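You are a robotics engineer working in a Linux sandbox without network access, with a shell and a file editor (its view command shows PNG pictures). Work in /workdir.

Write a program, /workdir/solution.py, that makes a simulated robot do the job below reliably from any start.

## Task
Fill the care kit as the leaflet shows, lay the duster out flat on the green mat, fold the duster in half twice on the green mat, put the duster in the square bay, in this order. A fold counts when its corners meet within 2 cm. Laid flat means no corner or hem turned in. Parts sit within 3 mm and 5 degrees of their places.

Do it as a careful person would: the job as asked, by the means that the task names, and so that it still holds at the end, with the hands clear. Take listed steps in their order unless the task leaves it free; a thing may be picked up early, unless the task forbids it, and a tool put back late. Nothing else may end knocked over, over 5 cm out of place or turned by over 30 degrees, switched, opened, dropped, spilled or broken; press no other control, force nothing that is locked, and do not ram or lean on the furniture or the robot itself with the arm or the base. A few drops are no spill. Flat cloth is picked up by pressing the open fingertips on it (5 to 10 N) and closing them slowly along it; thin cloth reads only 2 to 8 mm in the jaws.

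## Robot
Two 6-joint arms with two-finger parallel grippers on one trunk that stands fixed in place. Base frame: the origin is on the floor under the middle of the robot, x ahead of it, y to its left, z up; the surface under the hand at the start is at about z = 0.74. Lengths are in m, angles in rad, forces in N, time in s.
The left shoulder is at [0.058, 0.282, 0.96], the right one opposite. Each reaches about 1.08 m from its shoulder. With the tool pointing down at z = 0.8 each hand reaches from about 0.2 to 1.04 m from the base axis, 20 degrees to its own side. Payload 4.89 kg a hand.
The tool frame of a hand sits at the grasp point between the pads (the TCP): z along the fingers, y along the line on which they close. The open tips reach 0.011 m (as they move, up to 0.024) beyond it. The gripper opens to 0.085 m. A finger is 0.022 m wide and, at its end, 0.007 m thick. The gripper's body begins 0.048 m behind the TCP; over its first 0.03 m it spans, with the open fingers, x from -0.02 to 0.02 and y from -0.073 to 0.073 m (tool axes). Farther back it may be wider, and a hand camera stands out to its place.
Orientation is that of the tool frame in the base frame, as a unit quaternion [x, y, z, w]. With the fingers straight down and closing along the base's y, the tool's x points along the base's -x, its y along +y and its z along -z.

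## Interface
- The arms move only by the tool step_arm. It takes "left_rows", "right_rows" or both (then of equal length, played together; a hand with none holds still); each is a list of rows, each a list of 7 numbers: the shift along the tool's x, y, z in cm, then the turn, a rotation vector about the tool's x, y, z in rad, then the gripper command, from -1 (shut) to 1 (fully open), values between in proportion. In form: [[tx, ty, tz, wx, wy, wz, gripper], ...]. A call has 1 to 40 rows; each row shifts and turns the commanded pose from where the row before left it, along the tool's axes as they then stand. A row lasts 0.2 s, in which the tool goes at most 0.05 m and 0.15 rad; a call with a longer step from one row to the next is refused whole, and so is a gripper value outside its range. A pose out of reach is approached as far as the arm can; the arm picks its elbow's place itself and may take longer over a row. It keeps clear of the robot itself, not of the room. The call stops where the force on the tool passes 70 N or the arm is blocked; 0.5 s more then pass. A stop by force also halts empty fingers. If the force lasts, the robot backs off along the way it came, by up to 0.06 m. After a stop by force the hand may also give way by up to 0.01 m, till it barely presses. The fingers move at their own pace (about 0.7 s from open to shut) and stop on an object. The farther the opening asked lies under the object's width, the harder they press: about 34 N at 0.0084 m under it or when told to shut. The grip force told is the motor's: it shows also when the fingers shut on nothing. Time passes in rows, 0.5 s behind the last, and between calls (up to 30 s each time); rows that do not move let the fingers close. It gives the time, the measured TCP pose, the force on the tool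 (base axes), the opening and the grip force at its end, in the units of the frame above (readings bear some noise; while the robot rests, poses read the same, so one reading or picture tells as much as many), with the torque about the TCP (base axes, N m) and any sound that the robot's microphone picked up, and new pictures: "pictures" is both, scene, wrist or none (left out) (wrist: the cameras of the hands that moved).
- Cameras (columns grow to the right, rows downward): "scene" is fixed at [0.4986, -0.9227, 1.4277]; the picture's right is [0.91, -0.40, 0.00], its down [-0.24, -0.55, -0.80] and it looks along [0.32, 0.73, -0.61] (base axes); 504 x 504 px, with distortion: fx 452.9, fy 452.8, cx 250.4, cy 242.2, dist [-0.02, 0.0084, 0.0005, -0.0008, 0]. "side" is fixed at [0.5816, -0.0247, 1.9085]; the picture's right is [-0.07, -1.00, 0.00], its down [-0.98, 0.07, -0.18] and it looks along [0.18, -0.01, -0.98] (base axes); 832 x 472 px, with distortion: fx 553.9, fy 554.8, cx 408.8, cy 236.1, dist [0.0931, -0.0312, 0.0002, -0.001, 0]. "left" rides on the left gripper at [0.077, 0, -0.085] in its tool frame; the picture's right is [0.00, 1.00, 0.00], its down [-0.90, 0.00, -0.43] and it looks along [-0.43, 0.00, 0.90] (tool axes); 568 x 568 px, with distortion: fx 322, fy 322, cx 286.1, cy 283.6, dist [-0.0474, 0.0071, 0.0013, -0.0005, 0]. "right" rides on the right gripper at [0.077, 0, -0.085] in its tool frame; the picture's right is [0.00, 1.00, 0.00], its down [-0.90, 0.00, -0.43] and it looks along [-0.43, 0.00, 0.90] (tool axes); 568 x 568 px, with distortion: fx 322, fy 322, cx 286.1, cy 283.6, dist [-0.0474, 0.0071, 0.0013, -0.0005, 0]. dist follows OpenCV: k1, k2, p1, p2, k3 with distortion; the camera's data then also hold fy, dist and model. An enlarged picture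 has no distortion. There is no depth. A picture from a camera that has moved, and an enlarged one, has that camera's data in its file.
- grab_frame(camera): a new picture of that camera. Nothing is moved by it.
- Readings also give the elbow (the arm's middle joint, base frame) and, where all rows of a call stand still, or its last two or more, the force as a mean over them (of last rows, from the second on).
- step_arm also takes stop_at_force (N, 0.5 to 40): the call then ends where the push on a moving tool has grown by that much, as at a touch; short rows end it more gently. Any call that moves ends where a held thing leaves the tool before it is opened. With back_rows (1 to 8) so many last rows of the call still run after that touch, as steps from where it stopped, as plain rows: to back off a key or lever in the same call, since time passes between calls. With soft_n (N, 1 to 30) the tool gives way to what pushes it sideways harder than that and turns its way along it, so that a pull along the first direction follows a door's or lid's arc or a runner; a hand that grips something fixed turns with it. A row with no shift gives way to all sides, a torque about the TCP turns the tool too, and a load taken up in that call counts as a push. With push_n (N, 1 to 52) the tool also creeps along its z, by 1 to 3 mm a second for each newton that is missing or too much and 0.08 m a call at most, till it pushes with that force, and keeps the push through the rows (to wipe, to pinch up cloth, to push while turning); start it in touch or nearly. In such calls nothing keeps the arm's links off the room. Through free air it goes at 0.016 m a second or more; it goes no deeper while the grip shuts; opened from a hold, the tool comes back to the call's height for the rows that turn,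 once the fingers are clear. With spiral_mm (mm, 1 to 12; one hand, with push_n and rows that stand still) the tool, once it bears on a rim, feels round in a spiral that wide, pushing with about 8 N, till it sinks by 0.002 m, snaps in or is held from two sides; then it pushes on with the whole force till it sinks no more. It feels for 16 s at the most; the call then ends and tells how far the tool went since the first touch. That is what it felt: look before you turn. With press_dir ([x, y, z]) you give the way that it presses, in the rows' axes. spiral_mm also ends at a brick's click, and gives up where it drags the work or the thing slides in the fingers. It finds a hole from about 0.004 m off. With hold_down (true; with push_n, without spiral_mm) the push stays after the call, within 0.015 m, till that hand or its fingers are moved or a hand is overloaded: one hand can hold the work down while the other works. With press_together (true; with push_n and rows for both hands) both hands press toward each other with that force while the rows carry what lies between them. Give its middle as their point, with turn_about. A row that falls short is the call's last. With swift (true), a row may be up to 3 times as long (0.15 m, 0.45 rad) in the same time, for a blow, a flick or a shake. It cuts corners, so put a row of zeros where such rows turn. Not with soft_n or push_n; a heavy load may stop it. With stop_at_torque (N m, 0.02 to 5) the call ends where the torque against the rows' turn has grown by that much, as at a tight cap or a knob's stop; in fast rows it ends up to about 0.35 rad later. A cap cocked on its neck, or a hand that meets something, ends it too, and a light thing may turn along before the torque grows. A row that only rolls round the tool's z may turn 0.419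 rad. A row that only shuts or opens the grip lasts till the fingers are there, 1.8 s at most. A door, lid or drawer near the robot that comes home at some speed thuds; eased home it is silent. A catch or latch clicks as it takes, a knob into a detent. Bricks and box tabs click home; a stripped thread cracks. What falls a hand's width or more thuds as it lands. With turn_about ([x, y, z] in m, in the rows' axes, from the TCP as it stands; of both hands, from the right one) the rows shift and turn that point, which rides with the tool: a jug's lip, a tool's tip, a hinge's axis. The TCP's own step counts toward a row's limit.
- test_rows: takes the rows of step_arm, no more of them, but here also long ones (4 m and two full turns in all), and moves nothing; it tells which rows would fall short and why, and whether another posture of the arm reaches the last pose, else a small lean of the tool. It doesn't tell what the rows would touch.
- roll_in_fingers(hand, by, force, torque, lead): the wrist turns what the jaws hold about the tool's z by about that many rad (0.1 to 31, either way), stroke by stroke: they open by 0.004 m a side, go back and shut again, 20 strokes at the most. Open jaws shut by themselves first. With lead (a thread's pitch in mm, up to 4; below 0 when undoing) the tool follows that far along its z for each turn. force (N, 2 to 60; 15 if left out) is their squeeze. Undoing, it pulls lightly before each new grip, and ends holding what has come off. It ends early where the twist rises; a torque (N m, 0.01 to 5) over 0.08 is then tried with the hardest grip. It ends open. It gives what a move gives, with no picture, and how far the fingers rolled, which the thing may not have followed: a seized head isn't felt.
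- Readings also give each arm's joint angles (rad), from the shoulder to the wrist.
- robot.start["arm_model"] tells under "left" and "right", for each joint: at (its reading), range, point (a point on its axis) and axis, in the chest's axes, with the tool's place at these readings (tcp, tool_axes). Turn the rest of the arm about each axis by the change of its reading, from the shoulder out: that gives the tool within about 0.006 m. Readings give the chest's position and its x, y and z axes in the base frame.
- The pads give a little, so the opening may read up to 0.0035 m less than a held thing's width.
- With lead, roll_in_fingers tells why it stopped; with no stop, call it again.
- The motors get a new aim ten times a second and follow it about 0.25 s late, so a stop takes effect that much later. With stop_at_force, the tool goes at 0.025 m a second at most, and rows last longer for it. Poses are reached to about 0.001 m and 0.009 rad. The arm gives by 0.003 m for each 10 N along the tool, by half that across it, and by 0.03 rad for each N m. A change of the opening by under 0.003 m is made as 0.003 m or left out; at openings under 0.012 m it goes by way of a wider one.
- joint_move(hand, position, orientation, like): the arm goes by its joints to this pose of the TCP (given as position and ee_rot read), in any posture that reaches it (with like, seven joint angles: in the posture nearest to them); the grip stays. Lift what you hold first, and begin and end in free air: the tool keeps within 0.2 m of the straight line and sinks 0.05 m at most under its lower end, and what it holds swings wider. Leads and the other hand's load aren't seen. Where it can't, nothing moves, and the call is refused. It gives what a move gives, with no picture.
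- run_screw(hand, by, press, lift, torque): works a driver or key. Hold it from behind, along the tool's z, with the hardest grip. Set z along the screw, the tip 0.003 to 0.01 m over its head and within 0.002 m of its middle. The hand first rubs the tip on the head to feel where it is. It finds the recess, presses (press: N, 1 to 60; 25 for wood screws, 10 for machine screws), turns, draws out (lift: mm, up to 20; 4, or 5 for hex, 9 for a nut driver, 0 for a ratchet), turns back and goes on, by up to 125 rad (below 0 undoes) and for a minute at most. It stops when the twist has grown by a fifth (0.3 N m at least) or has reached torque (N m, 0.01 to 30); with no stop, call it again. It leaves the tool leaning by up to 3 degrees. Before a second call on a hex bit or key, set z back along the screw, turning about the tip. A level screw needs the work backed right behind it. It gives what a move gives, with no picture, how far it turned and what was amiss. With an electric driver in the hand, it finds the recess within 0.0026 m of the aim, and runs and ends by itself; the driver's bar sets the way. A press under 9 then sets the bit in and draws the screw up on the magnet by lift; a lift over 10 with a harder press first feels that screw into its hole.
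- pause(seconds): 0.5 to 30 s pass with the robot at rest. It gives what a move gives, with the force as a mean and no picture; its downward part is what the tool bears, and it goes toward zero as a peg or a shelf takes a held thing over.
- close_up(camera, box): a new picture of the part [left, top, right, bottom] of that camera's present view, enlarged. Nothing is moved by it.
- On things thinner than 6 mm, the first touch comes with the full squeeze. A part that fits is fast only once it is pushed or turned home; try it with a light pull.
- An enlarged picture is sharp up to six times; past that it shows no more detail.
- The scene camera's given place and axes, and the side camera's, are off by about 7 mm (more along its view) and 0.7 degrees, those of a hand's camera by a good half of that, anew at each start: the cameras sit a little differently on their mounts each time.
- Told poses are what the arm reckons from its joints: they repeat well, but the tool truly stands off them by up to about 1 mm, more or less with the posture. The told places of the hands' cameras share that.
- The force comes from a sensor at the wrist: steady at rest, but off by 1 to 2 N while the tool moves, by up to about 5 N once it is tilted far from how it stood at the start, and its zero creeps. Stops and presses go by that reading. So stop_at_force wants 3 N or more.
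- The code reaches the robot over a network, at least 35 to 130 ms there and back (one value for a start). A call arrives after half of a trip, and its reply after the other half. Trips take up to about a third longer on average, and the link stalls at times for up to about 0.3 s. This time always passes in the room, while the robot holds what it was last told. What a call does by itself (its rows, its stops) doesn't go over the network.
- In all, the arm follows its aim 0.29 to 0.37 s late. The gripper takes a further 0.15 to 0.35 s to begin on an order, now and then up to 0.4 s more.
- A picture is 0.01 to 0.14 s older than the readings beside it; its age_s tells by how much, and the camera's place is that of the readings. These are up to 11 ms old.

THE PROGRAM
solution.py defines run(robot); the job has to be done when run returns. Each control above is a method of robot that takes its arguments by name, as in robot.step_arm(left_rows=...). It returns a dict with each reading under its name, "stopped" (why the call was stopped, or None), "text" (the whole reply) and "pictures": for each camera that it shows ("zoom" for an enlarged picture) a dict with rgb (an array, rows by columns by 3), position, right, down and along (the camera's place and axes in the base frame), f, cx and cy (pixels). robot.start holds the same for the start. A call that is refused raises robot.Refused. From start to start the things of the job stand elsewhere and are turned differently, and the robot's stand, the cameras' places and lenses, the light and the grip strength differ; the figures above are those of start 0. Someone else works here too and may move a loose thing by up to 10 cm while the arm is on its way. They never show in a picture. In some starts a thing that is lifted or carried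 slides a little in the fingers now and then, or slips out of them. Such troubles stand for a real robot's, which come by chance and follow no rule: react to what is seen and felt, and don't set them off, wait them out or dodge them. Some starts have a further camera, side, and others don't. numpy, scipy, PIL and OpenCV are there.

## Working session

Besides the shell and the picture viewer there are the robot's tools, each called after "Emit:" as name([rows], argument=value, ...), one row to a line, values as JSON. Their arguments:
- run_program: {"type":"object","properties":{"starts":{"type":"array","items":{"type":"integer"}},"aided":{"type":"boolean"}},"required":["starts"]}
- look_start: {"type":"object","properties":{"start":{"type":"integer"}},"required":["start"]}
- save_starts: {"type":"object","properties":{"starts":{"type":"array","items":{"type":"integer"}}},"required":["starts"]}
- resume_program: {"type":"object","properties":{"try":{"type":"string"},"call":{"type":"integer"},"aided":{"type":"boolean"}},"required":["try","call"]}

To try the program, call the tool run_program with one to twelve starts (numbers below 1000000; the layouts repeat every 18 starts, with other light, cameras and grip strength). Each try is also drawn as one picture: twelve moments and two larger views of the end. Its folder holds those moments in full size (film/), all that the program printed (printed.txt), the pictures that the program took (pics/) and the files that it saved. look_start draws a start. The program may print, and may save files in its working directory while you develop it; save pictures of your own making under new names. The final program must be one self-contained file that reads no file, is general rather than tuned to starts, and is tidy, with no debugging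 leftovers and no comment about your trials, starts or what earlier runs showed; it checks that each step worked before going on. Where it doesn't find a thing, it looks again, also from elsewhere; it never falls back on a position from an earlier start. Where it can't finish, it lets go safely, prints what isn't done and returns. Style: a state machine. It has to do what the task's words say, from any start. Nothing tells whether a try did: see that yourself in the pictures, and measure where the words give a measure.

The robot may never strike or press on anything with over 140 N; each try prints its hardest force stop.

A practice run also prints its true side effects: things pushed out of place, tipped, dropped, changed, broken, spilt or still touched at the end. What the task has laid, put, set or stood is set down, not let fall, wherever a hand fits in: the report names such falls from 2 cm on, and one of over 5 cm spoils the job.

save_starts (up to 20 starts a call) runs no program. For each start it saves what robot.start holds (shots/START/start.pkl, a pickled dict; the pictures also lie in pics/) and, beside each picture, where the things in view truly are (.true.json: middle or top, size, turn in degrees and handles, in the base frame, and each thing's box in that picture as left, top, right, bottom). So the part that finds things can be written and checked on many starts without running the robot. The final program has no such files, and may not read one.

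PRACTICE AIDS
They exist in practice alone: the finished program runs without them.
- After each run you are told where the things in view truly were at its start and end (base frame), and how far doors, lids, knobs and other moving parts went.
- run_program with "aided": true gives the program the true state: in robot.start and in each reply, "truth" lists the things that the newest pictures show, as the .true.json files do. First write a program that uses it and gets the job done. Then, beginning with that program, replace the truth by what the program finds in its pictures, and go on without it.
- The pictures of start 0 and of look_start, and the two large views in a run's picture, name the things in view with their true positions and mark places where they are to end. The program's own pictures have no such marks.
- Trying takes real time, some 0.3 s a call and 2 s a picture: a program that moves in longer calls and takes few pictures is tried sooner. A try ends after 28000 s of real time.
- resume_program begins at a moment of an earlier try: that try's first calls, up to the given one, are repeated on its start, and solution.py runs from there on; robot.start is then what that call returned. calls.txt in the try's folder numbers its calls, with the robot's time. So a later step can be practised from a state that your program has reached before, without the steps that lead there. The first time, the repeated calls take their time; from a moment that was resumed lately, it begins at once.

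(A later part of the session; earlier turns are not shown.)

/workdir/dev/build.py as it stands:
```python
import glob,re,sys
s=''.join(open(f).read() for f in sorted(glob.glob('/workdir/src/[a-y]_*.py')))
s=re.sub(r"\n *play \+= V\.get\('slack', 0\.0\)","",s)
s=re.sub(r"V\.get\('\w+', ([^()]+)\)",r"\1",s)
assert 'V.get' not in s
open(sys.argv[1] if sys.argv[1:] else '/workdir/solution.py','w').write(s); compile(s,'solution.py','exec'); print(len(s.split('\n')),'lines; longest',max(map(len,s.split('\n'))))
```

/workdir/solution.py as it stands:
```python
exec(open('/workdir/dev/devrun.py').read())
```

```bash
cd /workdir; cat src/q_cloth.py src/r_spread.py
```

```text
# ---------------------------------------------------------------- handling the duster

# Where the fingertips are to meet, along which line they close, and from what opening.
# With stay, the hand follows so that the finger that closing points to stays in its place.
Pinch = namedtuple("Pinch", "xy closing gap stay", defaults=(0.0,))


def reach_at(height):
    """How far from its foot an upright hand reaches with its TCP so high over the bench."""
    return np.interp(height, (0.03, 0.13, 0.33, 0.43), (0.912, 0.895, 0.835, 0.775))


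class Duster:
    """Finding, pinching, carrying and letting go of the duster. Places are those of the fingertips."""

    def __init__(self, station):
        self.station, self.arms = station, station.arms
        self.yaw = dict.fromkeys(HANDS, 0.0)
        self.shape = self.expected = None

    # ---- looking

    def find(self):
        """Looks for the duster, first where it is expected, and keeps its whole outline."""
        station = self.station
        places = [station.on_mat(*place) for place in ((0.06, 0.3), (0.0, 0.0), (0.0, -0.35), (0.0, 0.5))]
        for place in [self.expected] * (self.expected is not None) + places:
            shape = self.outline([self.look_at(place)])
            if shape.found and len(shape.unseen):
                place = shape.unseen.mean(0)
                shape = self.outline(shape.views + [self.look_at(place, np.pi / 2 * (place[0] > shape.middle[0]))])
            if shape.found:
                self.shape, self.expected = shape, shape.middle
                return shape
        raise Trouble("the duster is not to be seen")

    def outline(self, views):
        return Shape(views, Plan(self.station.on_mat(0.06, 0.0), 0.32, 0.75, 0.002))

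    def look_at(self, xy, turned=0.0):
        hand = HANDS[int(xy[1] < 0)]
        return self.station.look(hand, (max(xy[0], 0.7), xy[1] + SIDE[hand] * 0.02), 0.33, -SIDE[hand] * turned)

    def look_at_corners(self):
        """Adds a view from straight above each corner, in which a raised corner does not pass for a flat one."""
        views = list(self.shape.views)
        for corner in sorted(self.shape.box_corners(), key=lambda corner: corner.xy[1]):
            hand = HANDS[int(corner.xy[1] < self.shape.middle[1])]
            views.append(self.station.look(hand, corner.xy + 0.077 * corner.inward, 0.15, bearing(corner.inward)))
        shape = self.outline(views)
        self.shape = shape if shape.found else self.find()
        return self.shape

    # ---- handling

    def tips(self, hand):
        return self.arms.place(hand) + self.arms.turn(hand).apply(tip_reach(self.arms.gap[hand]) * UP)

    def aim(self, hand, xy, height, trail=(0.0, 0.0), gap=SHUT, level=False, **options):
        """Fingertips to a place, pointing toward trail, and leaning outward as far as they must to reach it.

        With level they lean outward only in the way that keeps both fingertips equally low.
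        """
        out = np.asarray(xy[:2]) - 0.24 * np.asarray(trail) - ARM_FOOT[hand]
        way = heading(self.yaw[hand]) if level else unit(out)
        share, most = way @ unit(out), 0.6 if level else 0.95
        more = max(norm(out) - reach_at(height + 0.025), 0) / 0.22 * share / max(share ** 2, 0.05)
        turn = leaning(trail + np.clip(more, -most, most) * way) * tool(self.yaw[hand])
        low_edge = 0.011 * abs(turn.apply((1, 0, 0))[2])
        return Aim(lifted(xy, height + low_edge) - turn.apply(tip_reach(gap) * UP), turn, gap, **options)

    def face(self, hand, xy, closing, inward=None):
        """Sets the hand's yaw so that it closes along a line, if it can with its camera on the side away from inward."""
        ahead = across(closing)
        inward = heading(-SIDE[hand] * 0.6) if inward is None else inward
        yaw = bearing(ahead if ahead @ inward > 0 else -ahead)
        self.yaw[hand] = unwound(hand, xy, yaw if abs(roll_of(hand, xy, yaw)) < MOST_ROLL else yaw + np.pi)

    def holds(self, hand):
        return self.arms.gap[hand] == SHUT and self.arms.width(hand) > 0.0007

    def hover(self, aims):
        """Brings the hands from above to these aims. Tells whether they are there."""
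        done = self.arms.together({h: self.arms.approach(h, aim.place, aim.turn, aim.gap) for h, aim in aims.items()})
        return done and all(self.arms.reached(h, aim) for h, aim in aims.items())

    def pinch(self, pinches, over=0.02):
        """Presses the open fingertips on the cloth and closes them along it. Tells whether all hands hold cloth."""
        arms = self.arms
        if len(pinches) == 1:
            (hand, pinch), = pinches.items()
            self.face(hand, pinch.xy, pinch.closing)
            self.station.make_room(hand, pinch.xy)
        else:
            for hand, other in zip(HANDS, HANDS[::-1]):
                self.face(hand, pinches[hand].xy, pinches[hand].closing, pinches[other].xy - pinches[hand].xy)
            self.station.rest(*HANDS)
        if not self.hover({h: self.aim(h, p.xy, over, gap=p.gap, level=True) for h, p in pinches.items()}):
            return False
        arms.together({h: [self.aim(h, p.xy, 0.003, gap=p.gap, level=True, speed=CREEP)] for h, p in pinches.items()},
                      stop_at_force=4)
        arms.together({h: [Aim(rows=2)] for h in pinches}, push_n=9)
        arms.together({h: self.stroke(h, p) for h, p in pinches.items()}, push_n=9)
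        return all(map(self.holds, pinches))

    def stroke(self, hand, pinch):
        """Aims that shut the fingers slowly."""
        way = pinch.gap - 0.013
        shift = np.append((pinch.stay * way / 2 + 0.0005) * pinch.closing, 0.0)
        return [Aim(self.arms.place(hand) + share * shift, gap=pinch.gap - share * way)
                for share in (0.25, 0.5, 0.75, 1.0)] + [Aim(gap=SHUT, rows=2)]

    def carry(self, ways, **options):
        """Leads the fingertips along ways, lists of (xy, height). Tells whether the cloth is still held."""
        return self.follow({h: [self.aim(h, *point, **options) for point in way] for h, way in ways.items()})

    def follow(self, paths):
        return self.arms.together(paths) and all(self.holds(h) and self.arms.reached(h, paths[h][-1]) for h in paths)

    def let_go(self, hands, gap=0.036, floor=0.004):
        """Lowers the hands until they touch or are at floor, opens them and lifts them. The duster stays on the bench."""
        arms = self.arms
        here = {h: self.tips(h) for h in hands}
        outside = self.station.on_mat(self.station.edge + 0.05, 0.0)[0] - min(place[0] for place in here.values())
        if outside > 0 and any(map(self.holds, hands)):
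            arms.together({h: [self.aim(h, here[h], 0.12, speed=CARRY),
                               self.aim(h, here[h] + (outside + 0.14, 0.0, 0.0), 0.12, speed=CARRY)] for h in hands})
            here = {h: self.tips(h) for h in hands}
        if any(place[2] > BENCH_Z + floor + 0.025 for place in here.values()):
            arms.together({h: [self.aim(h, here[h], floor + 0.025, level=True, speed=CARRY)] for h in hands})
        arms.together({h: [self.aim(h, here[h], floor, level=True, speed=CREEP)] for h in hands}, stop_at_force=3)
        arms.together({h: [Aim(gap=gap)] for h in hands})
        arms.together({h: [Aim(arms.place(h) + rise * UP, speed=speed) for rise, speed in ((0.02, 0.05), (0.07, CARRY))]
                       for h in hands})

    def slide(self, ways, gap=SHUT, turn=0.0):
        """Presses the fingertips on the cloth and slides it over the mat, along ways that are lists of places."""
        arms = self.arms
        if self.hover({h: self.aim(h, way[0], 0.03, gap=gap) for h, way in ways.items()}):
            arms.together({h: [self.aim(h, way[0], 0.001, gap=gap, speed=CREEP)] for h, way in ways.items()}, stop_at_force=3)
            paths = {h: [Aim(rows=2)] for h in ways}
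            for hand, way in ways.items():
                step, height = turn / (len(way) - 1), self.tips(hand)[2] - BENCH_Z
                for xy in way[1:]:
                    self.yaw[hand] += step
                    paths[hand].append(self.aim(hand, xy, height, gap=gap, speed=0.04, rows=int(abs(step) / 0.1)))
            arms.together(paths, push_n=4)
        arms.together({h: [Aim(arms.place(h) + 0.06 * UP, speed=CARRY)] for h in ways})

    def slide_by_both(self, ways, turn=0.0):
        """The same with both hands, their cameras facing each other."""
        self.station.rest(*HANDS)
        for hand, other in zip(HANDS, HANDS[::-1]):
            inward = ways[other][0] - ways[hand][0]
            self.face(hand, ways[hand][0], across(inward), inward)
        self.slide(ways, turn=turn)

    def slip_off(self, hands, drift=(0.0, 0.0)):
        """Opens the leaning fingers a little and draws them back off the cloth, shifting them by drift on the way."""
        arms = self.arms
        arms.together({h: [Aim(gap=0.016)] for h in hands})
        back = {h: np.append(drift, 0.0) - 0.03 * arms.turn(h).apply(UP) for h in hands}
        arms.together({h: [Aim(arms.place(h) + back[h], speed=0.04), Aim(lifted(self.tips(h) + back[h], 0.12), tool(self.yaw[h]))]
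                       for h in hands})

    def brush(self, corner):
        """Skims outward over a corner with the shut fingers, which turns it back if it stands up."""
        hand = min(HANDS, key=lambda h: stretch_of(h, corner.xy))
        start, end = corner.xy + 0.045 * corner.inward, corner.xy - 0.006 * corner.inward
        self.face(hand, corner.xy, corner.inward)
        self.station.make_room(hand, corner.xy)
        if self.hover({hand: self.aim(hand, start, 0.02)}):
            self.arms.move(hand, *(self.aim(hand, xy, 0.004, speed=CREEP) for xy in (start, end)), stop_at_force=4)
        self.arms.move(hand, Aim(self.arms.place(hand) + 0.04 * UP, speed=CARRY))

    def shake(self, hand):
        swing = 100 * self.arms.turn(hand).inv().apply((0.0, 0.1, 0.0))
        rows = [[*(way * swing).tolist(), 0, 0, 0, -1] for way in (1, -1) * 3]
        self.arms.reading = self.arms.robot.step_arm(**{hand + "_rows": rows}, swift=True)

    def pull_taut(self):
        """Moves the hands apart until the cloth pulls. Gives half their distance."""
        def half():
            return (self.tips("left") - self.tips("right"))[1] / 2

        way = min(0.205 - half(), 0.06)
        self.arms.together({h: [Aim(self.arms.place(h) + (0, SIDE[h] * way, 0), speed=CREEP / 2)] for h in HANDS},
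                           stop_at_force=3)
        return half() - 0.003


# ---------------------------------------------------------------- spreading the duster

HANG = 0.315
DRAWING_OUT = ((0.27, HANG - 0.02), (0.26, HANG - 0.05), (0.035, 0.055), (0.0, 0.025), (0.0, 0.012))
CLEAN_CUT = 0.0085

# What was last done to the duster, and where the fingers left it.
Lay = namedtuple("Lay", "kind held")


class Spreading:
    """The states that lay the duster out flat on the mat."""

    def __init__(self, duster):
        self.duster, self.station = duster, duster.station
        self.then = None
        self.chance = np.random.default_rng(0)
        self.forget()

    def forget(self):
        self.last = Lay(None, [])
        self.pair = None
        self.rounds = self.misses = self.idle = 0
        self.best_area = 0.0
        self.smoothed, self.cures, self.stretches = False, 0, 0
        self.flat = False

    @property
    def home(self):
        """Where the middle of the flat duster is to be: on the mat, and in reach of both hands."""
        return self.station.on_mat(-0.025, np.clip(-0.25 * self.station.mat[1], -0.02, 0.02))

    # ---- states

    def survey(self):
        """Looks at the duster and decides what it needs."""
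        self.rounds += 1
        if self.rounds > V.get('rounds', 45):
            raise Trouble("the duster cannot be laid flat")
        shape = self.duster.find()
        if not self.smoothed and self.trailing_hem(shape):
            return self.smooth
        if shape.open:
            aslant, shape = shape, self.duster.look_at_corners()
            turned = self.turned_corners(shape)
            if self.is_flat(shape, aslant) and (self.cures or not turned) and self.stretches < 2:
                return self.stretch
            cures = (self.brush_corners, self.untuck, self.brush_corners)[:3 if self.is_square(shape, 0.02) else 1]
            if turned and self.cures < len(cures):
                self.cures += 1
                return cures[self.cures - 1]
        self.idle = 0 if shape.open or shape.area > self.best_area + 0.04 else self.idle + (self.misses != 1)
        self.best_area = max(self.best_area, shape.area)
        cost, self.pair = self.best_pair(shape)
        if self.last.kind == "corner" and cost > 2.5:
            cost, self.pair = min((cost, self.pair), self.diagonal(shape), key=lambda option: option[0])
        return self.lay_by_hem if cost < (7.0 if self.last.kind else 2.5) and self.idle < 3 else self.lay_by_corner

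    def smooth(self):
        """Slides the duster back by the hem that trailed, which draws out what the fingers left of a ridge."""
        left, right = self.trailing_hem(self.duster.shape)
        middle, along = (left.xy + right.xy) / 2, unit(left.xy - right.xy)
        way = np.sign(middle[0] - self.duster.shape.middle[0])
        start = middle + 0.013 * way * across(along)
        end = np.array([way * max(way * self.home[0] + 0.135, way * start[0] + 0.035), self.home[1]])
        self.duster.slide_by_both({h: [start + SIDE[h] * 0.115 * along, end + (0, SIDE[h] * 0.115)] for h in HANDS})
        self.smoothed = True
        return self.survey

    def brush_corners(self):
        for corner in self.turned_corners(self.duster.shape):
            self.duster.brush(corner)
        return self.survey

    def untuck(self):
        """Slides a corner out over the edge of the bench and back: the edge peels open what is folded under."""
        duster, station = self.duster, self.station
        shape = duster.shape
        ahead, left = max(self.turned_corners(shape), key=lambda corner: corner.cut).xy - shape.middle
        if ahead > 0:
            self.turn_round(np.sign(left))
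            shape = duster.find()
        if shape.open:
            pose = np.append(station.on_mat(station.edge + 0.078, self.home[1] - station.mat[1]), station.mat[2])
            duster.slide_by_both({h: [placed((-0.062, SIDE[h] * 0.11), at) for at in (shape.pose, pose)] for h in HANDS})
            duster.slide_by_both({h: [placed((x, SIDE[h] * 0.11), pose) for x in (0.125, 0.235)] for h in HANDS})
        self.last = Lay("slide", [])
        return self.survey

    def turn_round(self, way):
        """Turns the flat duster by a quarter turn, to the left or to the right."""
        pose, shares = self.duster.shape.pose, np.linspace(0.0, 1.0, 7)
        turn = way * np.pi / 2 - pose[2]
        poses = [np.append(pose[:2] + share * (self.home - pose[:2]) + (0.0, 0.04 * np.sin(np.pi * share)), pose[2] + share * turn)
                 for share in shares]
        self.duster.slide_by_both({h: [placed(SIDE[h] * np.array([way * 0.11, 0.11]), at) for at in poses] for h in HANDS}, turn)

    def stretch(self):
        """Pulls the last wrinkles out of both side hems, so that the halves will be equal."""
        duster = self.duster
        ahead, corners = heading(duster.shape.pose[2]), duster.shape.box_corners()
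        for pair in (corners[:2], corners[2:]):
            duster.slide_by_both({hand: [corner.xy + 0.026 * corner.inward - way * np.sign(corner.inward @ ahead) * ahead
                                         for way in (0.0, 0.012)] for hand, corner in zip(HANDS, pair)})
        self.flat = duster.find().open and self.is_square(duster.look_at_corners(), 0.014, 0.14)
        self.stretches += 1
        return self.then if self.flat else self.survey

    def lay_by_corner(self):
        """Hangs the duster from one tip and draws it out sideways: its far end is then a true corner."""
        duster = self.duster
        hand, tip = min(((h, t) for h in HANDS for t in duster.shape.tips), key=lambda pick: self.tip_cost(*pick))
        pinch = self.hem_pinch(tip, heading(-SIDE[hand])) if tip.flat else self.nip(tip)
        side, x = SIDE[hand], self.home[0] - 0.01
        start = max(self.home[1] - 0.11, -0.13) if hand == "left" else self.home[1] + 0.25
        done = duster.pinch({hand: pinch}, over=0.04) and duster.carry({hand: [(pinch.xy, 0.1)]})
        if done:
            self.station.rest(HANDS[hand == "left"])
            duster.yaw[hand] = -side * 0.5
            done = duster.carry({hand: [((x, start + side * 0.25), 0.3), ((x, start + side * 0.17), 0.44)]})
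        if done:
            duster.shake(hand)
            duster.expected = np.array([x, start + side * 0.19])
            done = duster.carry({hand: [((x, start), 0.40), ((x, start + side * 0.03), 0.33), ((x, start + side * 0.38), 0.02)]})
            self.best_area = 0.0
        return self.finish("corner", [hand], done)

    def lay_by_hem(self):
        """Hangs the duster from two tips and draws it out over the mat, with the same face up."""
        duster, shape, (left, right) = self.duster, self.duster.shape, self.pair
        along = unit(left.xy - right.xy)
        clean = self.is_hem(shape, left, right)
        pinches = {hand: self.pinch_at(tip, -SIDE[hand] * along) for hand, tip in zip(HANDS, self.pair)}
        half = norm(pinches["left"].xy - pinches["right"].xy) / 2 - (0.001 if clean else 0.008)
        ahead = np.sign(across(along) @ (shape.middle - left.xy))

        def both(*points):
            y = self.home[1] if clean else max(self.home[1] + 0.01, self.station.mat[1] - 0.125 + half)
            return {h: [((self.home[0] + ahead * x, y + SIDE[h] * half), height) for x, height in points] for h in HANDS}

        done = duster.pinch(pinches) and duster.carry({h: [(p.xy, 0.08)] for h, p in pinches.items()})
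        if done:
            for hand, pinch in pinches.items():
                yaw = duster.yaw[hand] - wrap(bearing(along) - np.pi / 2)
                yaw -= wrap(yaw, np.pi / 2) * bool(pinch.stay)
                duster.yaw[hand] = np.clip(yaw, -2.7, 2.7)
            duster.expected = self.home
            done = duster.carry(both((0.0, 0.25), (-0.08, HANG)))
        if done:
            half = half if clean else duster.pull_taut()
            end = 0.145 if clean or ahead > 0 else 0.12
            done = duster.carry(both(*((end - back, height) for back, height in DRAWING_OUT)))
        return self.finish("hem", HANDS, done)

    def finish(self, kind, hands, done):
        if done:
            self.last = Lay(kind, [self.duster.tips(hand)[:2] for hand in hands])
            self.smoothed, self.cures, self.stretches = False, 0, 0
        self.misses = 0 if done else self.misses + 1
        self.duster.let_go(hands)
        return self.survey

    # ---- judging

    def trailing_hem(self, shape):
        """The left and right corner of the hem that trailed in the last lay, if the duster lies nearly open."""
        if len(self.last.held) == 2 and shape.area > 0.78:
            for left, right, _ in self.pairs(shape):
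                if (left.xy[1] - right.xy[1] > 0.26 and self.is_hem(shape, left, right)
                        and not self.was_held(left) and not self.was_held(right)):
                    return left, right
        return None

    def turned_corners(self, shape):
        return [tip for tip in shape.tips if tip.cut > CLEAN_CUT] if shape.open else []

    def was_held(self, tip):
        return any(norm(xy - tip.xy) < 0.08 for xy in self.last.held)

    def is_square(self, shape, flaw, half=0.143):
        return shape.open and shape.half.min() > half and shape.flaw < flaw and shape.lies_within(self.station.mat, MAT_SIDE / 2)

    def is_flat(self, shape, aslant):
        """A corner that looks short from above but whole from aslant is not turned in: it curls up a little."""
        return self.is_square(shape, 0.016) and all(tip.cut < 0.014 and aslant.gap_to(tip.xy) < 0.006 for tip in self.turned_corners(shape))

    @staticmethod
    def is_hem(shape, left, right):
        """Whether two tips are flat corners with a whole, straight hem between them."""
        return (left.flat and right.flat and abs(norm(left.xy - right.xy) - 0.295) < 0.015
                and shape.gap_to(np.linspace(left.xy, right.xy, 11)[1:-1]).max() < 0.015)

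    # ---- planning

    def awkwardness(self, hand, tip):
        """What speaks against this hand taking this tip: the reach, and the tray beside the mat."""
        xy = tip.xy + 0.025 * tip.inward
        return max(stretch_of(hand, xy) - 0.92, 0) / 0.01 + max(self.station.mat[1] - 0.17 - xy[1], 0) / 0.005

    def luck(self):
        """A little chance, so that what has failed is not repeated for ever."""
        return self.chance.random() * min(self.misses + self.idle, 3)

    def tip_cost(self, hand, tip):
        """Far ends of the duster are likely to be corners; the one that trailed last is a clean one."""
        far = norm(tip.xy - self.last.held[0]) if self.last.kind == "corner" else self.duster.shape.span_from(tip.xy)
        return (0.05 * max(tip.angle - 1.6, 0) - far + 0.03 * self.awkwardness(hand, tip)
                + 0.08 * (hand == "right") + 0.02 * self.luck())

    def pairs(self, shape):
        """The pairs of tips, left one first, that the hands can take together, and how awkward that is."""
        for left in shape.tips:
            for right in shape.tips:
                hem = left.xy - right.xy
                if norm(hem) > 0.21 and hem[1] > -0.2 * norm(hem):
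                    room = room_between([tip.xy + 0.03 * tip.inward for tip in (left, right)])
                    if room > 0.12:
                        yield left, right, (self.awkwardness("left", left) + self.awkwardness("right", right)
                                            + 0.8 * abs(unit(hem)[0]) + 0.5 * self.luck())

    def best_pair(self, shape):
        """The two tips that are most like the ends of one hem, and how unlike they are."""
        options = [(np.inf, None)]
        for left, right, cost in self.pairs(shape):
            hem = left.xy - right.xy
            sides = (shape.outline - left.xy) @ across(unit(hem))
            cost += max((norm(hem) - 0.302) / 0.008, (0.29 - norm(hem)) / 0.025, 0) + min(sides.max(), -sides.min()) / 0.04
            for tip, way in ((left, -unit(hem)), (right, unit(hem))):
                if tip.flat:
                    cost += min(abs(np.arccos(tip.inward @ way) - np.pi / 4) / 0.4, 1.0) + 20 * max(tip.cut - CLEAN_CUT, 0)
                elif shape.span_from(tip.xy) > 0.32 and shape.span_from(tip.xy) > shape.length - 0.012:
                    cost += 0.6
                else:
                    cost += 1.0 + min(abs(tip.angle - np.pi / 2) / 0.5, 1.5)
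            if self.was_held(left) and self.was_held(right):
                cost += 3.0
            options.append((cost, (left, right)))
        return min(options, key=lambda option: option[0])

    def diagonal(self, shape):
        """The two ends of the drawn-out duster. Laid from these it is a triangle, whose point is a third corner."""
        options = [(2.5 + cost + (shape.length - norm(left.xy - right.xy)) / 0.02 + max(0.32 - shape.length, 0) / 0.01,
                    (left, right)) for left, right, cost in self.pairs(shape)]
        return min(options + [(np.inf, None)], key=lambda option: option[0])

    def pinch_at(self, tip, toward):
        """How one end of a hem is taken. A way that has missed, or has taken two layers, is not tried twice."""
        shape = self.duster.shape
        way = 0 if shape.open else (self.misses + self.idle) % 3
        if abs(tip.angle - np.pi / 2) > 0.4:
            return self.nip(tip)
        if way == 2:
            return Pinch(shape.nearest(tip.xy) + 0.01 * tip.inward, tip.inward, 0.032)
        return self.hem_pinch(tip, -toward if way else toward)

    def nip(self, tip):
        """A small pinch that takes a tip and little else."""
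        more = 0.005 * (self.misses % 3)
        return Pinch(tip.xy + (0.014 + more) * tip.inward, tip.inward, 0.04 + more)

    def hem_pinch(self, tip, toward):
        """A pinch across that edge of a square tip which runs most nearly toward.

        On the open duster it spares the very corner, which would keep a bend.
        """
        shape, gap = self.duster.shape, 0.036 + 0.005 * (self.misses % 3)
        side = np.sign(across(tip.inward) @ toward) or 1.0
        edge = heading(bearing(tip.inward) + side * tip.angle / 2)
        foot = shape.nearest(tip.xy + (0.034 if shape.open else 0.014) * edge)
        inward = -side * across(edge)
        return Pinch(foot + (gap / 2 + 0.006) * inward, inward, gap, 0.95)
```

```bash
cd /workdir; python3 dev/build.py dev/fallback.py; cat dev/ops.py; python3 dev/ops.py 060 | cut -c1-900
```

```text
1856 lines; longest 140
import re,sys,glob,ast
import numpy as np
for d in sorted(glob.glob('/workdir/runs/%s_*'%sys.argv[1]),key=lambda d:int(d.split('start')[1])):
    if sys.argv[2:] and d.split('start')[1] not in sys.argv[2:]: continue
    L=open(d+'/log.txt').read().split('\n'); out=[]; S={}
    for l in L:
        if l.startswith('SHAPE'):
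            n=int(l.split()[1]); a=float(re.search(r'area ([\d.]+)',l).group(1)); K=np.array(ast.literal_eval(l.split('corners')[1].strip()))
            box=re.search(r'\] \[([\d.]+), ([\d.]+)\] flaw',l); cuts=re.search(r'cuts (\[.*?\])',l).group(1)
            t='%d:%.2f'%(n,a)
            if len(K):
                z=''.join(' %d'%round(1000*(k[2]-.741)) for k in K)
                D=np.linalg.norm(K[:,None]-K,axis=2)*1000; D2=np.linalg.norm(K[:,None,:2]-K[:,:2],axis=2)*1000
                if a>0.84: t+=' %sx%s c%s z%s'%(box.group(1)[:-2],box.group(2)[:-2],cuts.replace(' ',''),z)
                elif D.max()<90: t+=' %sx%s F2 3D%d xy%d z%s'%(box.group(1)[:-2],box.group(2)[:-2],D.max(),D2.max(),z)
                elif min(max(D[0,1],D[2,3]),max(D[0,3],D[1,2]))<60 and a>0.44: t+=' %sx%s F1 3D%d xy%d z%s'%(box.group(1)[:-2],box.group(2)[:-2],min(max(D[0,1],D[2,3]),max(D[0,3],D[1,2])),min(max(D2[0,1],D2[2,3]),max(D2[0,3],D2[1,2])),z)
            if n in S: out[S[n]]='['+t+']'
            else: S[n]=len(out); out.append('['+t+']')
        m=re.match(r'finish\((\w+),.*,(\w+)\)',l)
        if m: out.append(m.group(1)+('' if m.group(2)=='True' else '-FAIL'))
        m=re.match(r'(smooth|brush_corners|untuck|turn_round|rub_corners|stretch|start_over|fold_once|fold_again|turn_strip|pack|\w+_x)\(',l)
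        if m and m.group(1) not in('fold_once',): out.append(m.group(1)[:6])
    print(d.split('_')[-1],' '.join(out)); print()
start96 

start97 [0:0.17] corner [1:0.42] hem [2:0.45] hem-FAIL [3:0.45] hem [4:0.48] hem [5:0.50] corner [6:0.40] hem [7:0.43] hem [8:0.89 283x287 c[3,13,3,17] z 11 6 1 0] smooth [9:0.92 290x288 c[2,3,20,21] z 7 7 0 0] brush_ [10:0.93 289x288 c[2,6,3,19] z 7 8 0 0] untuck [11:0.95 292x289 c[2,7,3,4] z 8 9 0 0] [12:0.95 289x291 c[4,6,3,2] z 7 8 0 0] stretc [13:0.49 147x296 F1 3D5 xy5 z 4 0 0 6] [14:0.49 294x147 F1 3D4 xy4 z 4 0 1 6] turn_s fold_a [15:0.25] pack [16:0.25]

start98 

start99 [0:0.20] corner [1:0.44] hem [2:0.83] hem [3:0.91 284x288 c[16,6,4,8] z 0 0 0 8] smooth [4:0.96 294x292 c[12,3,10,2] z 0 0 0 8] brush_ [5:0.96 294x292 c[7,3,11,2] z 0 0 0 10] turn_r [6:0.97 297x292 c[4,7,6,8] z 0 0 0 11] untuck [7:0.98 298x294 c[2,7,4,7] z 0 0 0 11] [8:0.98 297x294 c[3,5,5,2] z 0 0 0 9] stretc [9:0.50 149x297 F1 3D3 xy3 z 3 2 0 0] [10:0.49 296x148 F1 3D3 xy2 z 3 2 0 0] turn_s fold_a [11:0.25 146x152 F2 3D20 xy12 z 10 2 0 17] pack [12:0.26 153x150 F2 3D23 xy15 z 16 7 5 23]

start100 [0:0.23] corner [1:0.54] hem [2:0.93 286x290 c[2,1,3,1] z 0 0 0 8] smooth [3:0.94 292x288 c[3,2,3,4] z 3 0 0 7] [4:0.95 291x290 c[3,1,2,3] z 0 0 0 8] stretc [5:0.49 146x294 F1 3D9 xy3 z 0 0 1 9] [6:0.49 294x146 F1 3D10 xy4 z 0 0 1 9] turn_s fold_a [7:0.24 147x145 F2 3D13 xy12 z 0 8 8 2] pack [8:0.26 149x150 F2 3D11 xy9 z 5 13 12 7]

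start101 [0:0.23] corner [1:0.30] hem [2:0.38] hem [3:0.82] smooth [4:0.94 290x287 c[2,4,3,1] z 21 0 4 5] [5:0.93 289x287 c[2,7,3,2] z 15 0 4 4] stretc [6:0.49 148x294 F1 3D16 xy4 z 16 4 0 0] [7:0.50 299x147 F1 3D17 xy5 z 17 4 0 0] turn_s fold_a [8:0.25 147x148 F2 3D15 xy12 z 5 6 9 0] pack [9:0.26 151x152 F2 3D14 xy11 z 9 10 15 5]

start102 [0:0.28] corner [1:0.42] hem [2:0.90 279x289 c[2,8,5,5] z 0 0 0 1] smooth [3:0.95 293x291 c[3,5,3,5] z 0 0 0 2] [4:0.95 291x290 c[5,4,3,3] z 0 0 0 1] stretc [5:0.50 148x296 F1 3D6 xy6 z 5 0 3 5] [6:0.50 298x148 F1 3D6 xy5 z 5 0 3 5] turn_s fold_a [7:0.25 148x148 F2 3D14 xy14 z 2 6 2 3] pack [8:0.15 161x81 F2 3D14 xy14 z 7 11 7 8]

start103 [0:0.25] corner-FAIL [1:0.27] corner [2:0.39] hem [3:0.42] hem [4:0.39] hem-FAIL [5:0.41] hem [6:0.42] corner [7:0.34] hem [8:0.52] hem [9:0.93 287x294 c[3,9,3] z 12 8 0 6] smooth [10:0.95 292x292 c[1,6,2,11] z 9 8 0 7] brush_ [11:0.95 291x291 c[0,7,3,12] z 9 8 0 7] hem-FAIL [12:0.91 288x291 c[5,1,4,10] z 5 7 0 10] hem [13:0.92 290x288 c[4,3,7,9] z 2 7 0 0] smooth [14:0.93 291x287 c[1,6,2,13] z 3 7 0 10] brush_ [15:0.93 291x287 c[1,6,2,8] z 3 9 0 10] [16:0.94 289x289 c[4,5,2,8] z 2 9 0 7] stretc [17:0.49 148x291 F1 3D16 xy8 z 0 14 7 0] [18:0.49 296x148 F1 3D16 xy8 z 0 14 7 0] turn_s fold_a [19:0.25 148x147 F2 3D22 xy11 z 0 12 13 20] pack [20:0.26 150x150 F2 3D20 xy11 z 5 13 15 23]

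start104 [0:0.24] corner [1:0.39] hem [2:0.65] hem [3:0.94 286x294 c[3,1,7,3] z 1 11 0 0] smooth [4:0.97 293x293 c[6,2,2,3] z 1 9 0 5] [5:0.96 291x293 c[5,4,3,5] z 2 7 0 5] stretc [6:0.49 148x296 F1 3D7 xy5 z 4 9 4 0] [7:0.49 297x147 F1 3D8 xy5 z 3 9 4 0] turn_s fold_a [8:0.25 149x149 F2 3D15 xy7 z 15 2 1 0] pack [9:0.26 151x152 F2 3D11 xy5 z 16 7 6 5]

start105 [0:0.18] corner [1:0.33] hem [2:0.44] hem [3:0.73] hem [4:0.39] hem [5:0.28] hem [6:0.50] corner [7:0.48] hem [8:0.41] hem [9:0.42] hem [10:0.42] corner [11:0.50] hem [12:0.91 283x286 c[3,1,5,5] z 0 0 0 11] smooth [13:0.94 292x287 c[4,4,4,3] z 0 0 0 11] [14:0.95 292x288 c[4,3,4,4] z 0 0 0 9] stretc [15:0.49 148x292 F1 3D7 xy5 z 9 7 8 14] [16:0.49 295x148 F1 3D6 xy3 z 10 8 9 15] turn_s fold_a [17:0.25 148x146 F2 3D10 xy8 z 5 11 11 9] pack [18:0.26 150x151 F2 3D12 xy10 z 8 15 15 14]

start106 [0:0.27] corner [1:0.36] hem [2:0.54] hem [3:0.36] hem-FAIL [4:0.45] hem [5:0.95 287x293 c[1,4,6,4] z 7 22 1 0] smooth [6:0.96 293x292 c[1,13,4,5] z 7 23 1 0] brush_ [7:0.96 293x292 c[1,11,4,5] z 7 21 1 0] [8:0.96 293x292 c[4,9,4,2] z 3 18 1 0] stretc [9:0.49 148x295 F1 3D5 xy3 z 0 0 2 5] [10:0.50 297x147 F1 3D5 xy2 z 0 0 3 5] turn_s fold_a [11:0.25 148x147 F2 3D88 xy88 z 0 4 5 4] pack [12:0.26 150x151 F2 3D34 xy20 z 5 34 9 8]

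start107 [0:0.24] corner [1:0.41] hem [2:0.46] hem [3:0.76] hem [4:0.94 287x291 c[5,2,3,2] z 2 0 0 0] smooth [5:0.97 294x293 c[3,3,4,4] z 0 0 0 0] [6:0.96 292x292 c[3,2,2,4] z 0 0 0 0] stretc [7:0.49 148x296 F1 3D5 xy5 z 1 2 3 0] [8:0.49 297x147 F1 3D5 xy5 z 0 2 4 0] turn_s fold_a [9:0.26 150x150 F2 3D16 xy14 z 9 8 4 1] pack [10:0.26 151x153 F2 3D12 xy8 z 16 15 9 6]
```

```bash
cd /workdir; cat src/p_kit.py
```

```text
# ---------------------------------------------------------------- filling the kit

Sighting = namedtuple("Sighting", "pose floor lying")
PLAY = 0.022
SKIM = 0.015


class Kit:
    """The states that put the four parts into their pockets, in the order of the leaflet."""

    def __init__(self, station, then):
        self.station, self.arms, self.then = station, station.arms, then
        self.waiting = list(PARTS)
        self.seen = {}
        self.heap = np.zeros((0, 2))
        self.tray = None
        self.foot = 0.0
        self.tries = Counter()

    @property
    def part(self):
        return self.waiting[0]

    # ---- states

    def find_part(self):
        """Finds the next part and decides what it needs."""
        if not self.waiting:
            return self.check_kit
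        self.tries[self.part] += 1
        if self.tries[self.part] > 12:
            raise Trouble("the %s cannot be brought into its pocket" % self.part.name)
        if self.tray is None:
            self.measure_tray()
        for hand, view in self.search():
            for xy in self.candidates(self.part, view):
                sighting = self.inspect(self.part, xy, view)
                if sighting is not None:
                    self.seen[self.part] = sighting
                    if sighting.lying:
                        return self.stand_part_up
                    return self.insert_part if self.is_staged(sighting) else self.stage_part
        raise Trouble("the %s is not to be seen" % self.part.name)

    def stage_part(self):
        """Brings the part to a free spot on the mat, where the right hand can take it squarely."""
        pose, floor, _ = self.seen[self.part]
        hand = self.hand_for(pose)
        yaw, width = self.freest_grasp(pose, floor)
        if self.grasp(hand, pose, floor, yaw, width):
            self.bring_to_stage(hand, floor)
        return self.find_part

    def insert_part(self):
        """Centres the part between the right hand's fingers, carries it over and seats it."""
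        part, pose = self.part, self.seen[self.part].pose
        self.measure_tray(part)
        pocket = placed(part.pocket, self.tray)
        final = self.tray[2] + np.pi / 2 * part.round
        yaw = final if part.round else wrap(pose[2], np.pi)
        if not self.grasp("right", pose, 0.0, yaw - np.copysign(np.pi / 2, yaw), part.length):
            return self.find_part
        self.let_go("right", part.length, part.height - part.tips + 0.008)
        if not self.grasp("right", self.arms.place("right"), 0.0, yaw, part.width, look=False):
            return self.find_part
        rest = self.arms.place("right")[2]
        if not self.carry("right", 0.0, pocket, tool(final)):
            return self.find_part
        if self.seat(pocket, tool(final), rest + TRAY_FLOOR):
            self.let_go("right", part.width - 0.014, part.height - part.tips + 0.012)
            return self.check_part
        self.bring_to_stage("right", self.arms.place("right")[2] - rest)
        return self.find_part

    def check_part(self):
        """Presses lightly on the part: it is home if its top is at the right height, over its pocket."""
        top = BENCH_Z + TRAY_FLOOR + self.part.height + tip_reach(SHUT)
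        self.arms.move("right", Aim(gap=SHUT))
        self.arms.move("right", Aim([*self.arms.place("right")[:2], top - 0.004], speed=CREEP / 2), stop_at_force=5)
        low_enough = self.arms.place("right")[2] < top + 0.0025
        if self.is_seated(self.part, self.view_pockets()) and low_enough:
            self.seen.pop(self.waiting.pop(0))
        else:
            self.seen[self.part] = Sighting(np.append(placed(self.part.pocket, self.tray), 0.0), TRAY_FLOOR, False)
        return self.find_part

    def check_kit(self):
        view = self.view_pockets()
        self.heap = np.zeros((0, 2))
        self.waiting = [part for part in PARTS if not self.is_seated(part, view)]
        return self.find_part if self.waiting else self.then

    def stand_part_up(self):
        """Takes the lying part with the hand aslant, and tips it upright on a free spot of the mat."""
        part, arms = self.part, self.arms
        pose, floor, _ = self.seen[part]
        hand, hold, spot = self.hand_for(pose), placed((0.032 - part.height / 2, 0.0), pose), self.free_spot()
        first = arm_bearing(hand, hold) + np.clip(roll_of(hand, hold, pose[2] + np.pi), -MOST_ROLL, MOST_ROLL)
        last = -SIDE[hand] * 2.8

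        def aim(xy, height, yaw, lean=0.45, speed=CARRY):
            turn = leaning(lean * heading(yaw)) * tool(yaw)
            return Aim(lifted(xy, height) - turn.apply((tip_reach(part.width) - 0.004) * UP), turn, speed=speed)

        above = aim(hold, floor + 0.06, first)
        self.station.rest(HANDS[hand == "left"])
        if (arms.move(hand, *arms.approach(hand, above.place, above.turn, part.width + PLAY)) and arms.reached(hand, above)
                and arms.move(hand, aim(hold, floor + part.width / 2, first, speed=CREEP), stop_at_force=4)):
            arms.move(hand, Aim(gap=part.width - 0.01))
            way = self.way(hold, spot, [])[0][::4]
            if abs(arms.width(hand) - part.width) < 0.004 and arms.move(
                    hand, *(aim(xy, 0.056, yaw) for xy, yaw in zip(way, np.linspace(first, last, len(way)))),
                    *(aim(spot, 0.05, last, lean) for lean in np.linspace(0.45, 0.45 - np.pi / 2, 5))):
                arms.move(hand, aim(spot, 0.02, last, 0.45 - np.pi / 2, CREEP / 2), stop_at_force=3)
                arms.move(hand, Aim(gap=part.width + PLAY), Aim(),
                          Aim(arms.place(hand) - 0.05 * arms.turn(hand).apply(UP), speed=CARRY))
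        self.lost(hand, part.width)
        return self.find_part

    # ---- looking

    def search(self):
        """Pictures in which the part may be: first where it was last, then all over the bench."""
        last = self.seen.get(self.part)
        if last is not None and self.tries[self.part] > 1:
            hand = self.hand_for(last.pose)
            yield hand, self.station.look(hand, last.pose[:2] - (0.03, 0.0), 0.22)
        for hand, ahead, left, height, yaw in (
                ("left", -0.09, 0.33, 0.30, 0.0), ("right", -0.06, -0.15, 0.30, 0.0),
                ("left", -0.02, 0.45, 0.26, 1.2), ("left", -0.02, 0.2, 0.26, -1.2),
                ("right", -0.04, -0.45, 0.28, 0.0), ("right", 0.03, -0.1, 0.28, 1.2)):
            view = self.station.look(hand, self.station.on_mat(ahead, left), height, yaw)
            self.note_obstacles(view)
            yield hand, view

    def bench_plan(self):
        return Plan(self.station.on_mat(0.02, 0.0), 0.25, 0.75, 0.004)

    def candidates(self, part, view):
        """Places where the view may show the part, best first."""
        fits = [max((fit_part(part, [view], xy, lying=lying) for lying in (False, part.height > 0.04)),
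                    key=lambda fit: fit[2]) for xy in spot_part(part, view, self.bench_plan())]
        return [pose for pose, area, share in sorted(fits, key=lambda fit: -fit[2]) if share > 0.45 and area > 100]

    def note_obstacles(self, view):
        for part in self.waiting[1:]:
            for pose in self.candidates(part, view)[:1]:
                self.seen[part] = Sighting(pose, 0.0, False)
        plan = Plan(self.station.on_mat(0.05, 0.25), 0.27, 0.5, 0.01)
        points = lifted(plan.xy, 0.02)
        yellow = view.at(view.pixels(points), is_yellow(view).astype(np.float32)) * view.sees(points) > 0.5
        self.heap = np.vstack([self.heap[~view.sees(lifted(self.heap, 0.02))],
                               plan.xy[morph(yellow, cv2.MORPH_OPEN, 1)]])

    def inspect(self, part, pose, wide_view):
        """Looks at a place from close by. Gives how the part stands or lies there, or None."""
        hand = self.hand_for(pose)
        views = [self.station.look(hand, pose[:2] + (0.03, 0.0), CLEAR), wide_view]
        floors = (TRAY_FLOOR, INSERT_HEIGHT, TRAY_HEIGHT + 0.004) if self.over_tray(pose[:2], 0.01) else (0.0,)
        fits = [(*fit_part(part, views, pose[:2], floor, lying), floor, lying)
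                for floor in floors for lying in {False, part.height > 0.04}]
        pose, _, share, floor, lying = max(fits, key=lambda fit: fit[1] * (2 - 1 / (fit[2] + 1e-6)))
        return Sighting(pose, floor, lying) if share > 0.55 else None

    def measure_tray(self, part=None):
        """Finds the tray; exactly so round the part's pocket."""
        station = self.station
        for attempt in range(4):
            if self.tray is None or attempt:
                view = station.look("right", station.on_mat(-0.02 - 0.04 * (attempt // 2), -0.31), 0.25)
                rough = spot_tray(view, station.mat)
                self.tray = None if rough is None else fit_tray(view, rough, self.waiting)
            if self.tray is not None and part is not None:
                view = station.look("right", placed(part.pocket, self.tray), CLEAR, np.pi / 2 * (attempt % 2))
                self.tray = fit_tray(view, self.tray, self.waiting)
            if self.tray is not None:
                return
        raise Trouble("the tray is not to be seen")

    def view_pockets(self):
        for _ in range(2):
            view = self.station.look("right", placed((0.105, -0.015), self.tray), CLEAR + 0.01, self.tray[2])
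            pose = fit_tray(view, self.tray, self.waiting[1:])
            if pose is not None:
                self.tray = pose
                break
            self.tray = None
            self.measure_tray()
        return view

    def is_seated(self, part, view):
        pocket = placed(part.pocket, self.tray)
        pose, _, share = fit_part(part, [view], pocket, TRAY_FLOOR)
        return share > 0.5 and norm(pose[:2] - pocket) < 0.004

    # ---- planning

    def hand_for(self, pose):
        left = pose[1] - self.station.mat[1]
        return "right" if left < -0.1 or left < 0.1 and stretch_of("right", pose) < 0.87 else "left"

    def over_tray(self, xy, margin):
        local = placed(np.asarray(xy) - self.tray[:2], (0, 0, -self.tray[2]))
        return (np.abs(local) < TRAY_HALF + margin).all(-1)

    def obstacles(self):
        """All but the part in work, as upright cylinders: rows of x, y, radius, height."""
        rows = [(*xy, 0.008, 0.04) for xy in self.heap]
        rim = placed(box_outline(*TRAY_HALF, 16)[0], self.tray)
        rows += [(*xy, 0.002, TRAY_HEIGHT) for xy in rim]
        for part in PARTS:
            if part not in self.waiting:
                pose, floor = np.append(placed(part.pocket, self.tray), self.tray[2]), TRAY_FLOOR
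            elif part is not self.part and part in self.seen:
                pose, floor, _ = self.seen[part]
            else:
                continue
            for along in np.linspace(-0.5, 0.5, 4) * (part.length - part.width):
                rows.append((*placed((along, 0.0), pose), part.width / 2, floor + part.height))
        return np.array(rows)

    def room_at(self, xy):
        things = self.obstacles()
        return np.min(norm(things[:, :2] - xy[:2]) - things[:, 2])

    def free_spot(self):
        mat = self.station.mat
        spots = [placed((ahead, left - 0.3 * mat[1]), mat) for ahead in (-0.09, -0.04) for left in (-0.03, 0.02, -0.08)]
        return max(spots, key=lambda xy: min(self.room_at(xy), 0.11))

    def is_staged(self, sighting):
        return sighting.floor == 0 and self.hand_for(sighting.pose) == "right" and self.room_at(sighting.pose) > 0.08

    def hand_room(self, xy, yaw, gap, tips, things):
        """For each obstacle, how far it stays from a hand with its tips so high at the places xy."""
        rise = things[:, 3] - tips
        span = np.interp(rise, (0.0, 0.03, 0.045, 0.06), (gap / 2 + 0.009, gap / 2 + 0.012, gap / 2 + 0.03, 0.072))
        half = np.column_stack([np.interp(rise, (0.03, 0.06), (0.012, 0.02)), span])
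        local = placed(things[:, :2] - np.asarray(xy)[..., None, :2], (0, 0, -yaw))
        return np.where(rise > -0.003, norm(np.maximum(np.abs(local) - half, 0)) - things[:, 2], 1.0)

    def freest_grasp(self, pose, floor):
        """The hand's yaw that leaves most room to the neighbours, and the width held at that yaw."""
        part, things = self.part, self.obstacles()
        if part.round:
            choices = [(yaw, part.width, 0.004 * abs(yaw)) for yaw in np.radians(np.arange(-90, 91, 15))]
        else:
            choices = [(wrap(pose[2], np.pi), part.width, 0.0), (wrap(pose[2] + np.pi / 2, np.pi), part.length, 0.02)]
        return max(choices, key=lambda c: min(
            0.025, self.hand_room(pose, c[0], min(c[1] + PLAY, OPEN), floor + part.tips, things).min()) - c[2])[:2]

    def way(self, start, goal, yaws):
        """A short, low way for the held part: its places, and how high its foot must be at each."""
        part, things = self.part, self.obstacles()
        best = None
        for bend in np.vstack([[(start + goal) / 2], Plan((start + goal) / 2, 0.2, 0.2, 0.04).xy.reshape(-1, 2)]):
            if not -0.17 < bend[0] - self.station.mat[0] < 0.12:
                continue
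            way = np.vstack([np.linspace(start, bend, 13)[:-1], np.linspace(bend, goal, 13)])
            room = norm(things[:, :2] - way[:, None]) - things[:, 2] - part.length / 2
            for yaw in yaws:
                room = np.minimum(room, self.hand_room(way, yaw, part.width, part.tips + SKIM, things))
            tight = room < np.minimum(0.015, np.minimum(room[0], room[-1]) - 0.003).clip(0.003)
            heights = ndimage.maximum_filter1d(np.max(tight * things[:, 3], 1), 3) + SKIM
            cost = np.sum(norm(np.diff(way, axis=0)) * (1 + 60 * heights[1:]))
            if best is None or cost < best[0]:
                best = cost, way, heights
        return best[1:]

    # ---- handling

    def grasp(self, hand, pose, floor, yaw, width, look=True):
        """Takes hold of the part from above. Tells whether the fingers hold it."""
        part, arms, gap = self.part, self.arms, min(width + PLAY, OPEN)
        place = lifted(pose, floor + part.tips + tip_reach(width))
        above = place + (part.height - part.tips + 0.008) * UP
        if look:
            self.station.make_room(hand, place)
            if not arms.move(hand, *arms.approach(hand, above, tool(yaw), gap), Aim()):
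                return False
            now, _, share = fit_part(part, [self.station.snap(hand)], pose[:2], floor)
            if share < 0.45 or norm(now[:2] - pose[:2]) > 0.005:
                return False
        else:
            arms.move(hand, Aim(above, tool(yaw), gap))
        if arms.move(hand, Aim(place, speed=CREEP), stop_at_force=4):
            arms.move(hand, Aim(gap=width - 0.01))
            if abs(arms.width(hand) - width) < 0.004:
                return True
        self.let_go(hand, width)
        return False

    def let_go(self, hand, width, rise=None):
        here = self.arms.place(hand)
        rise = BENCH_Z + CLEAR - here[2] if rise is None else rise
        self.arms.move(hand, Aim(gap=min(width + PLAY, OPEN)), Aim(), Aim(here + max(rise, 0) * UP, speed=CARRY))

    def carry(self, hand, floor, goal, turn=None):
        """Carries the held part, whose foot is floor high now, until it hangs low over goal."""
        arms = self.arms
        start, width = arms.place(hand), arms.width(hand)
        self.station.make_room(hand, goal)
        turns = [arms.turn(hand)] + [turn] * (turn is not None)
        way, heights = self.way(start[:2], goal, [yaw_of(t) for t in turns])
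        heights[0] = max(heights[0], floor + SKIM * (floor <= TRAY_FLOOR))
        heights = np.maximum(heights, self.over_tray(way, 0.0) * (TRAY_HEIGHT + 0.01))
        places = np.column_stack([way, start[2] - floor + heights])
        keep = [0] + [i for i in range(1, len(way) - 1) if norm(places[i - 1] + places[i + 1] - 2 * places[i]) > 1e-6]
        aims = [Aim(place, turn if i else None, speed=CARRY) for i, place in enumerate(places[keep + [-1]])]
        if arms.move(hand, *aims) and abs(arms.width(hand) - width) < 0.003:
            self.foot = heights[-1]
            return True
        self.lost(hand, width)
        return False

    def lost(self, hand, width):
        """The part has left the fingers: they open and rise, and it will be sought below them."""
        self.seen[self.part] = Sighting(np.append(self.arms.place(hand)[:2], 0.0), 0.0, False)
        self.let_go(hand, width)

    def bring_to_stage(self, hand, floor):
        """Sets the held part down on a free spot of the mat that both hands reach."""
        arms = self.arms
        width = arms.width(hand)
        if self.carry(hand, floor, self.free_spot()):
            arms.move(hand, Aim(arms.place(hand) - (self.foot + 0.01) * UP, speed=CREEP), stop_at_force=3)
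            self.lost(hand, width)

    def seat(self, pocket, turn, level):
        """Lowers the held part into its pocket; level is the TCP's height with the part home."""
        arms, width = self.arms, self.arms.width("right")

        def sunk():
            return arms.place("right")[2] < level + 0.007 and abs(arms.width("right") - width) < 0.003

        mouth = np.append(pocket, level + INSERT_HEIGHT - TRAY_FLOOR + 0.004)
        arms.move("right", Aim(mouth, turn, speed=CREEP), stop_at_force=3)
        arms.settle("right", np.append(pocket, arms.place("right")[2]), turn, 0.0004)
        arms.move("right", Aim(arms.place("right") - 0.02 * UP, speed=CREEP / 2), stop_at_force=4)
        if not sunk():
            arms.move("right", Aim(rows=8), push_n=8)
        if not sunk():
            arms.move("right", Aim(rows=3), push_n=8, spiral_mm=4)
        return sunk()
```

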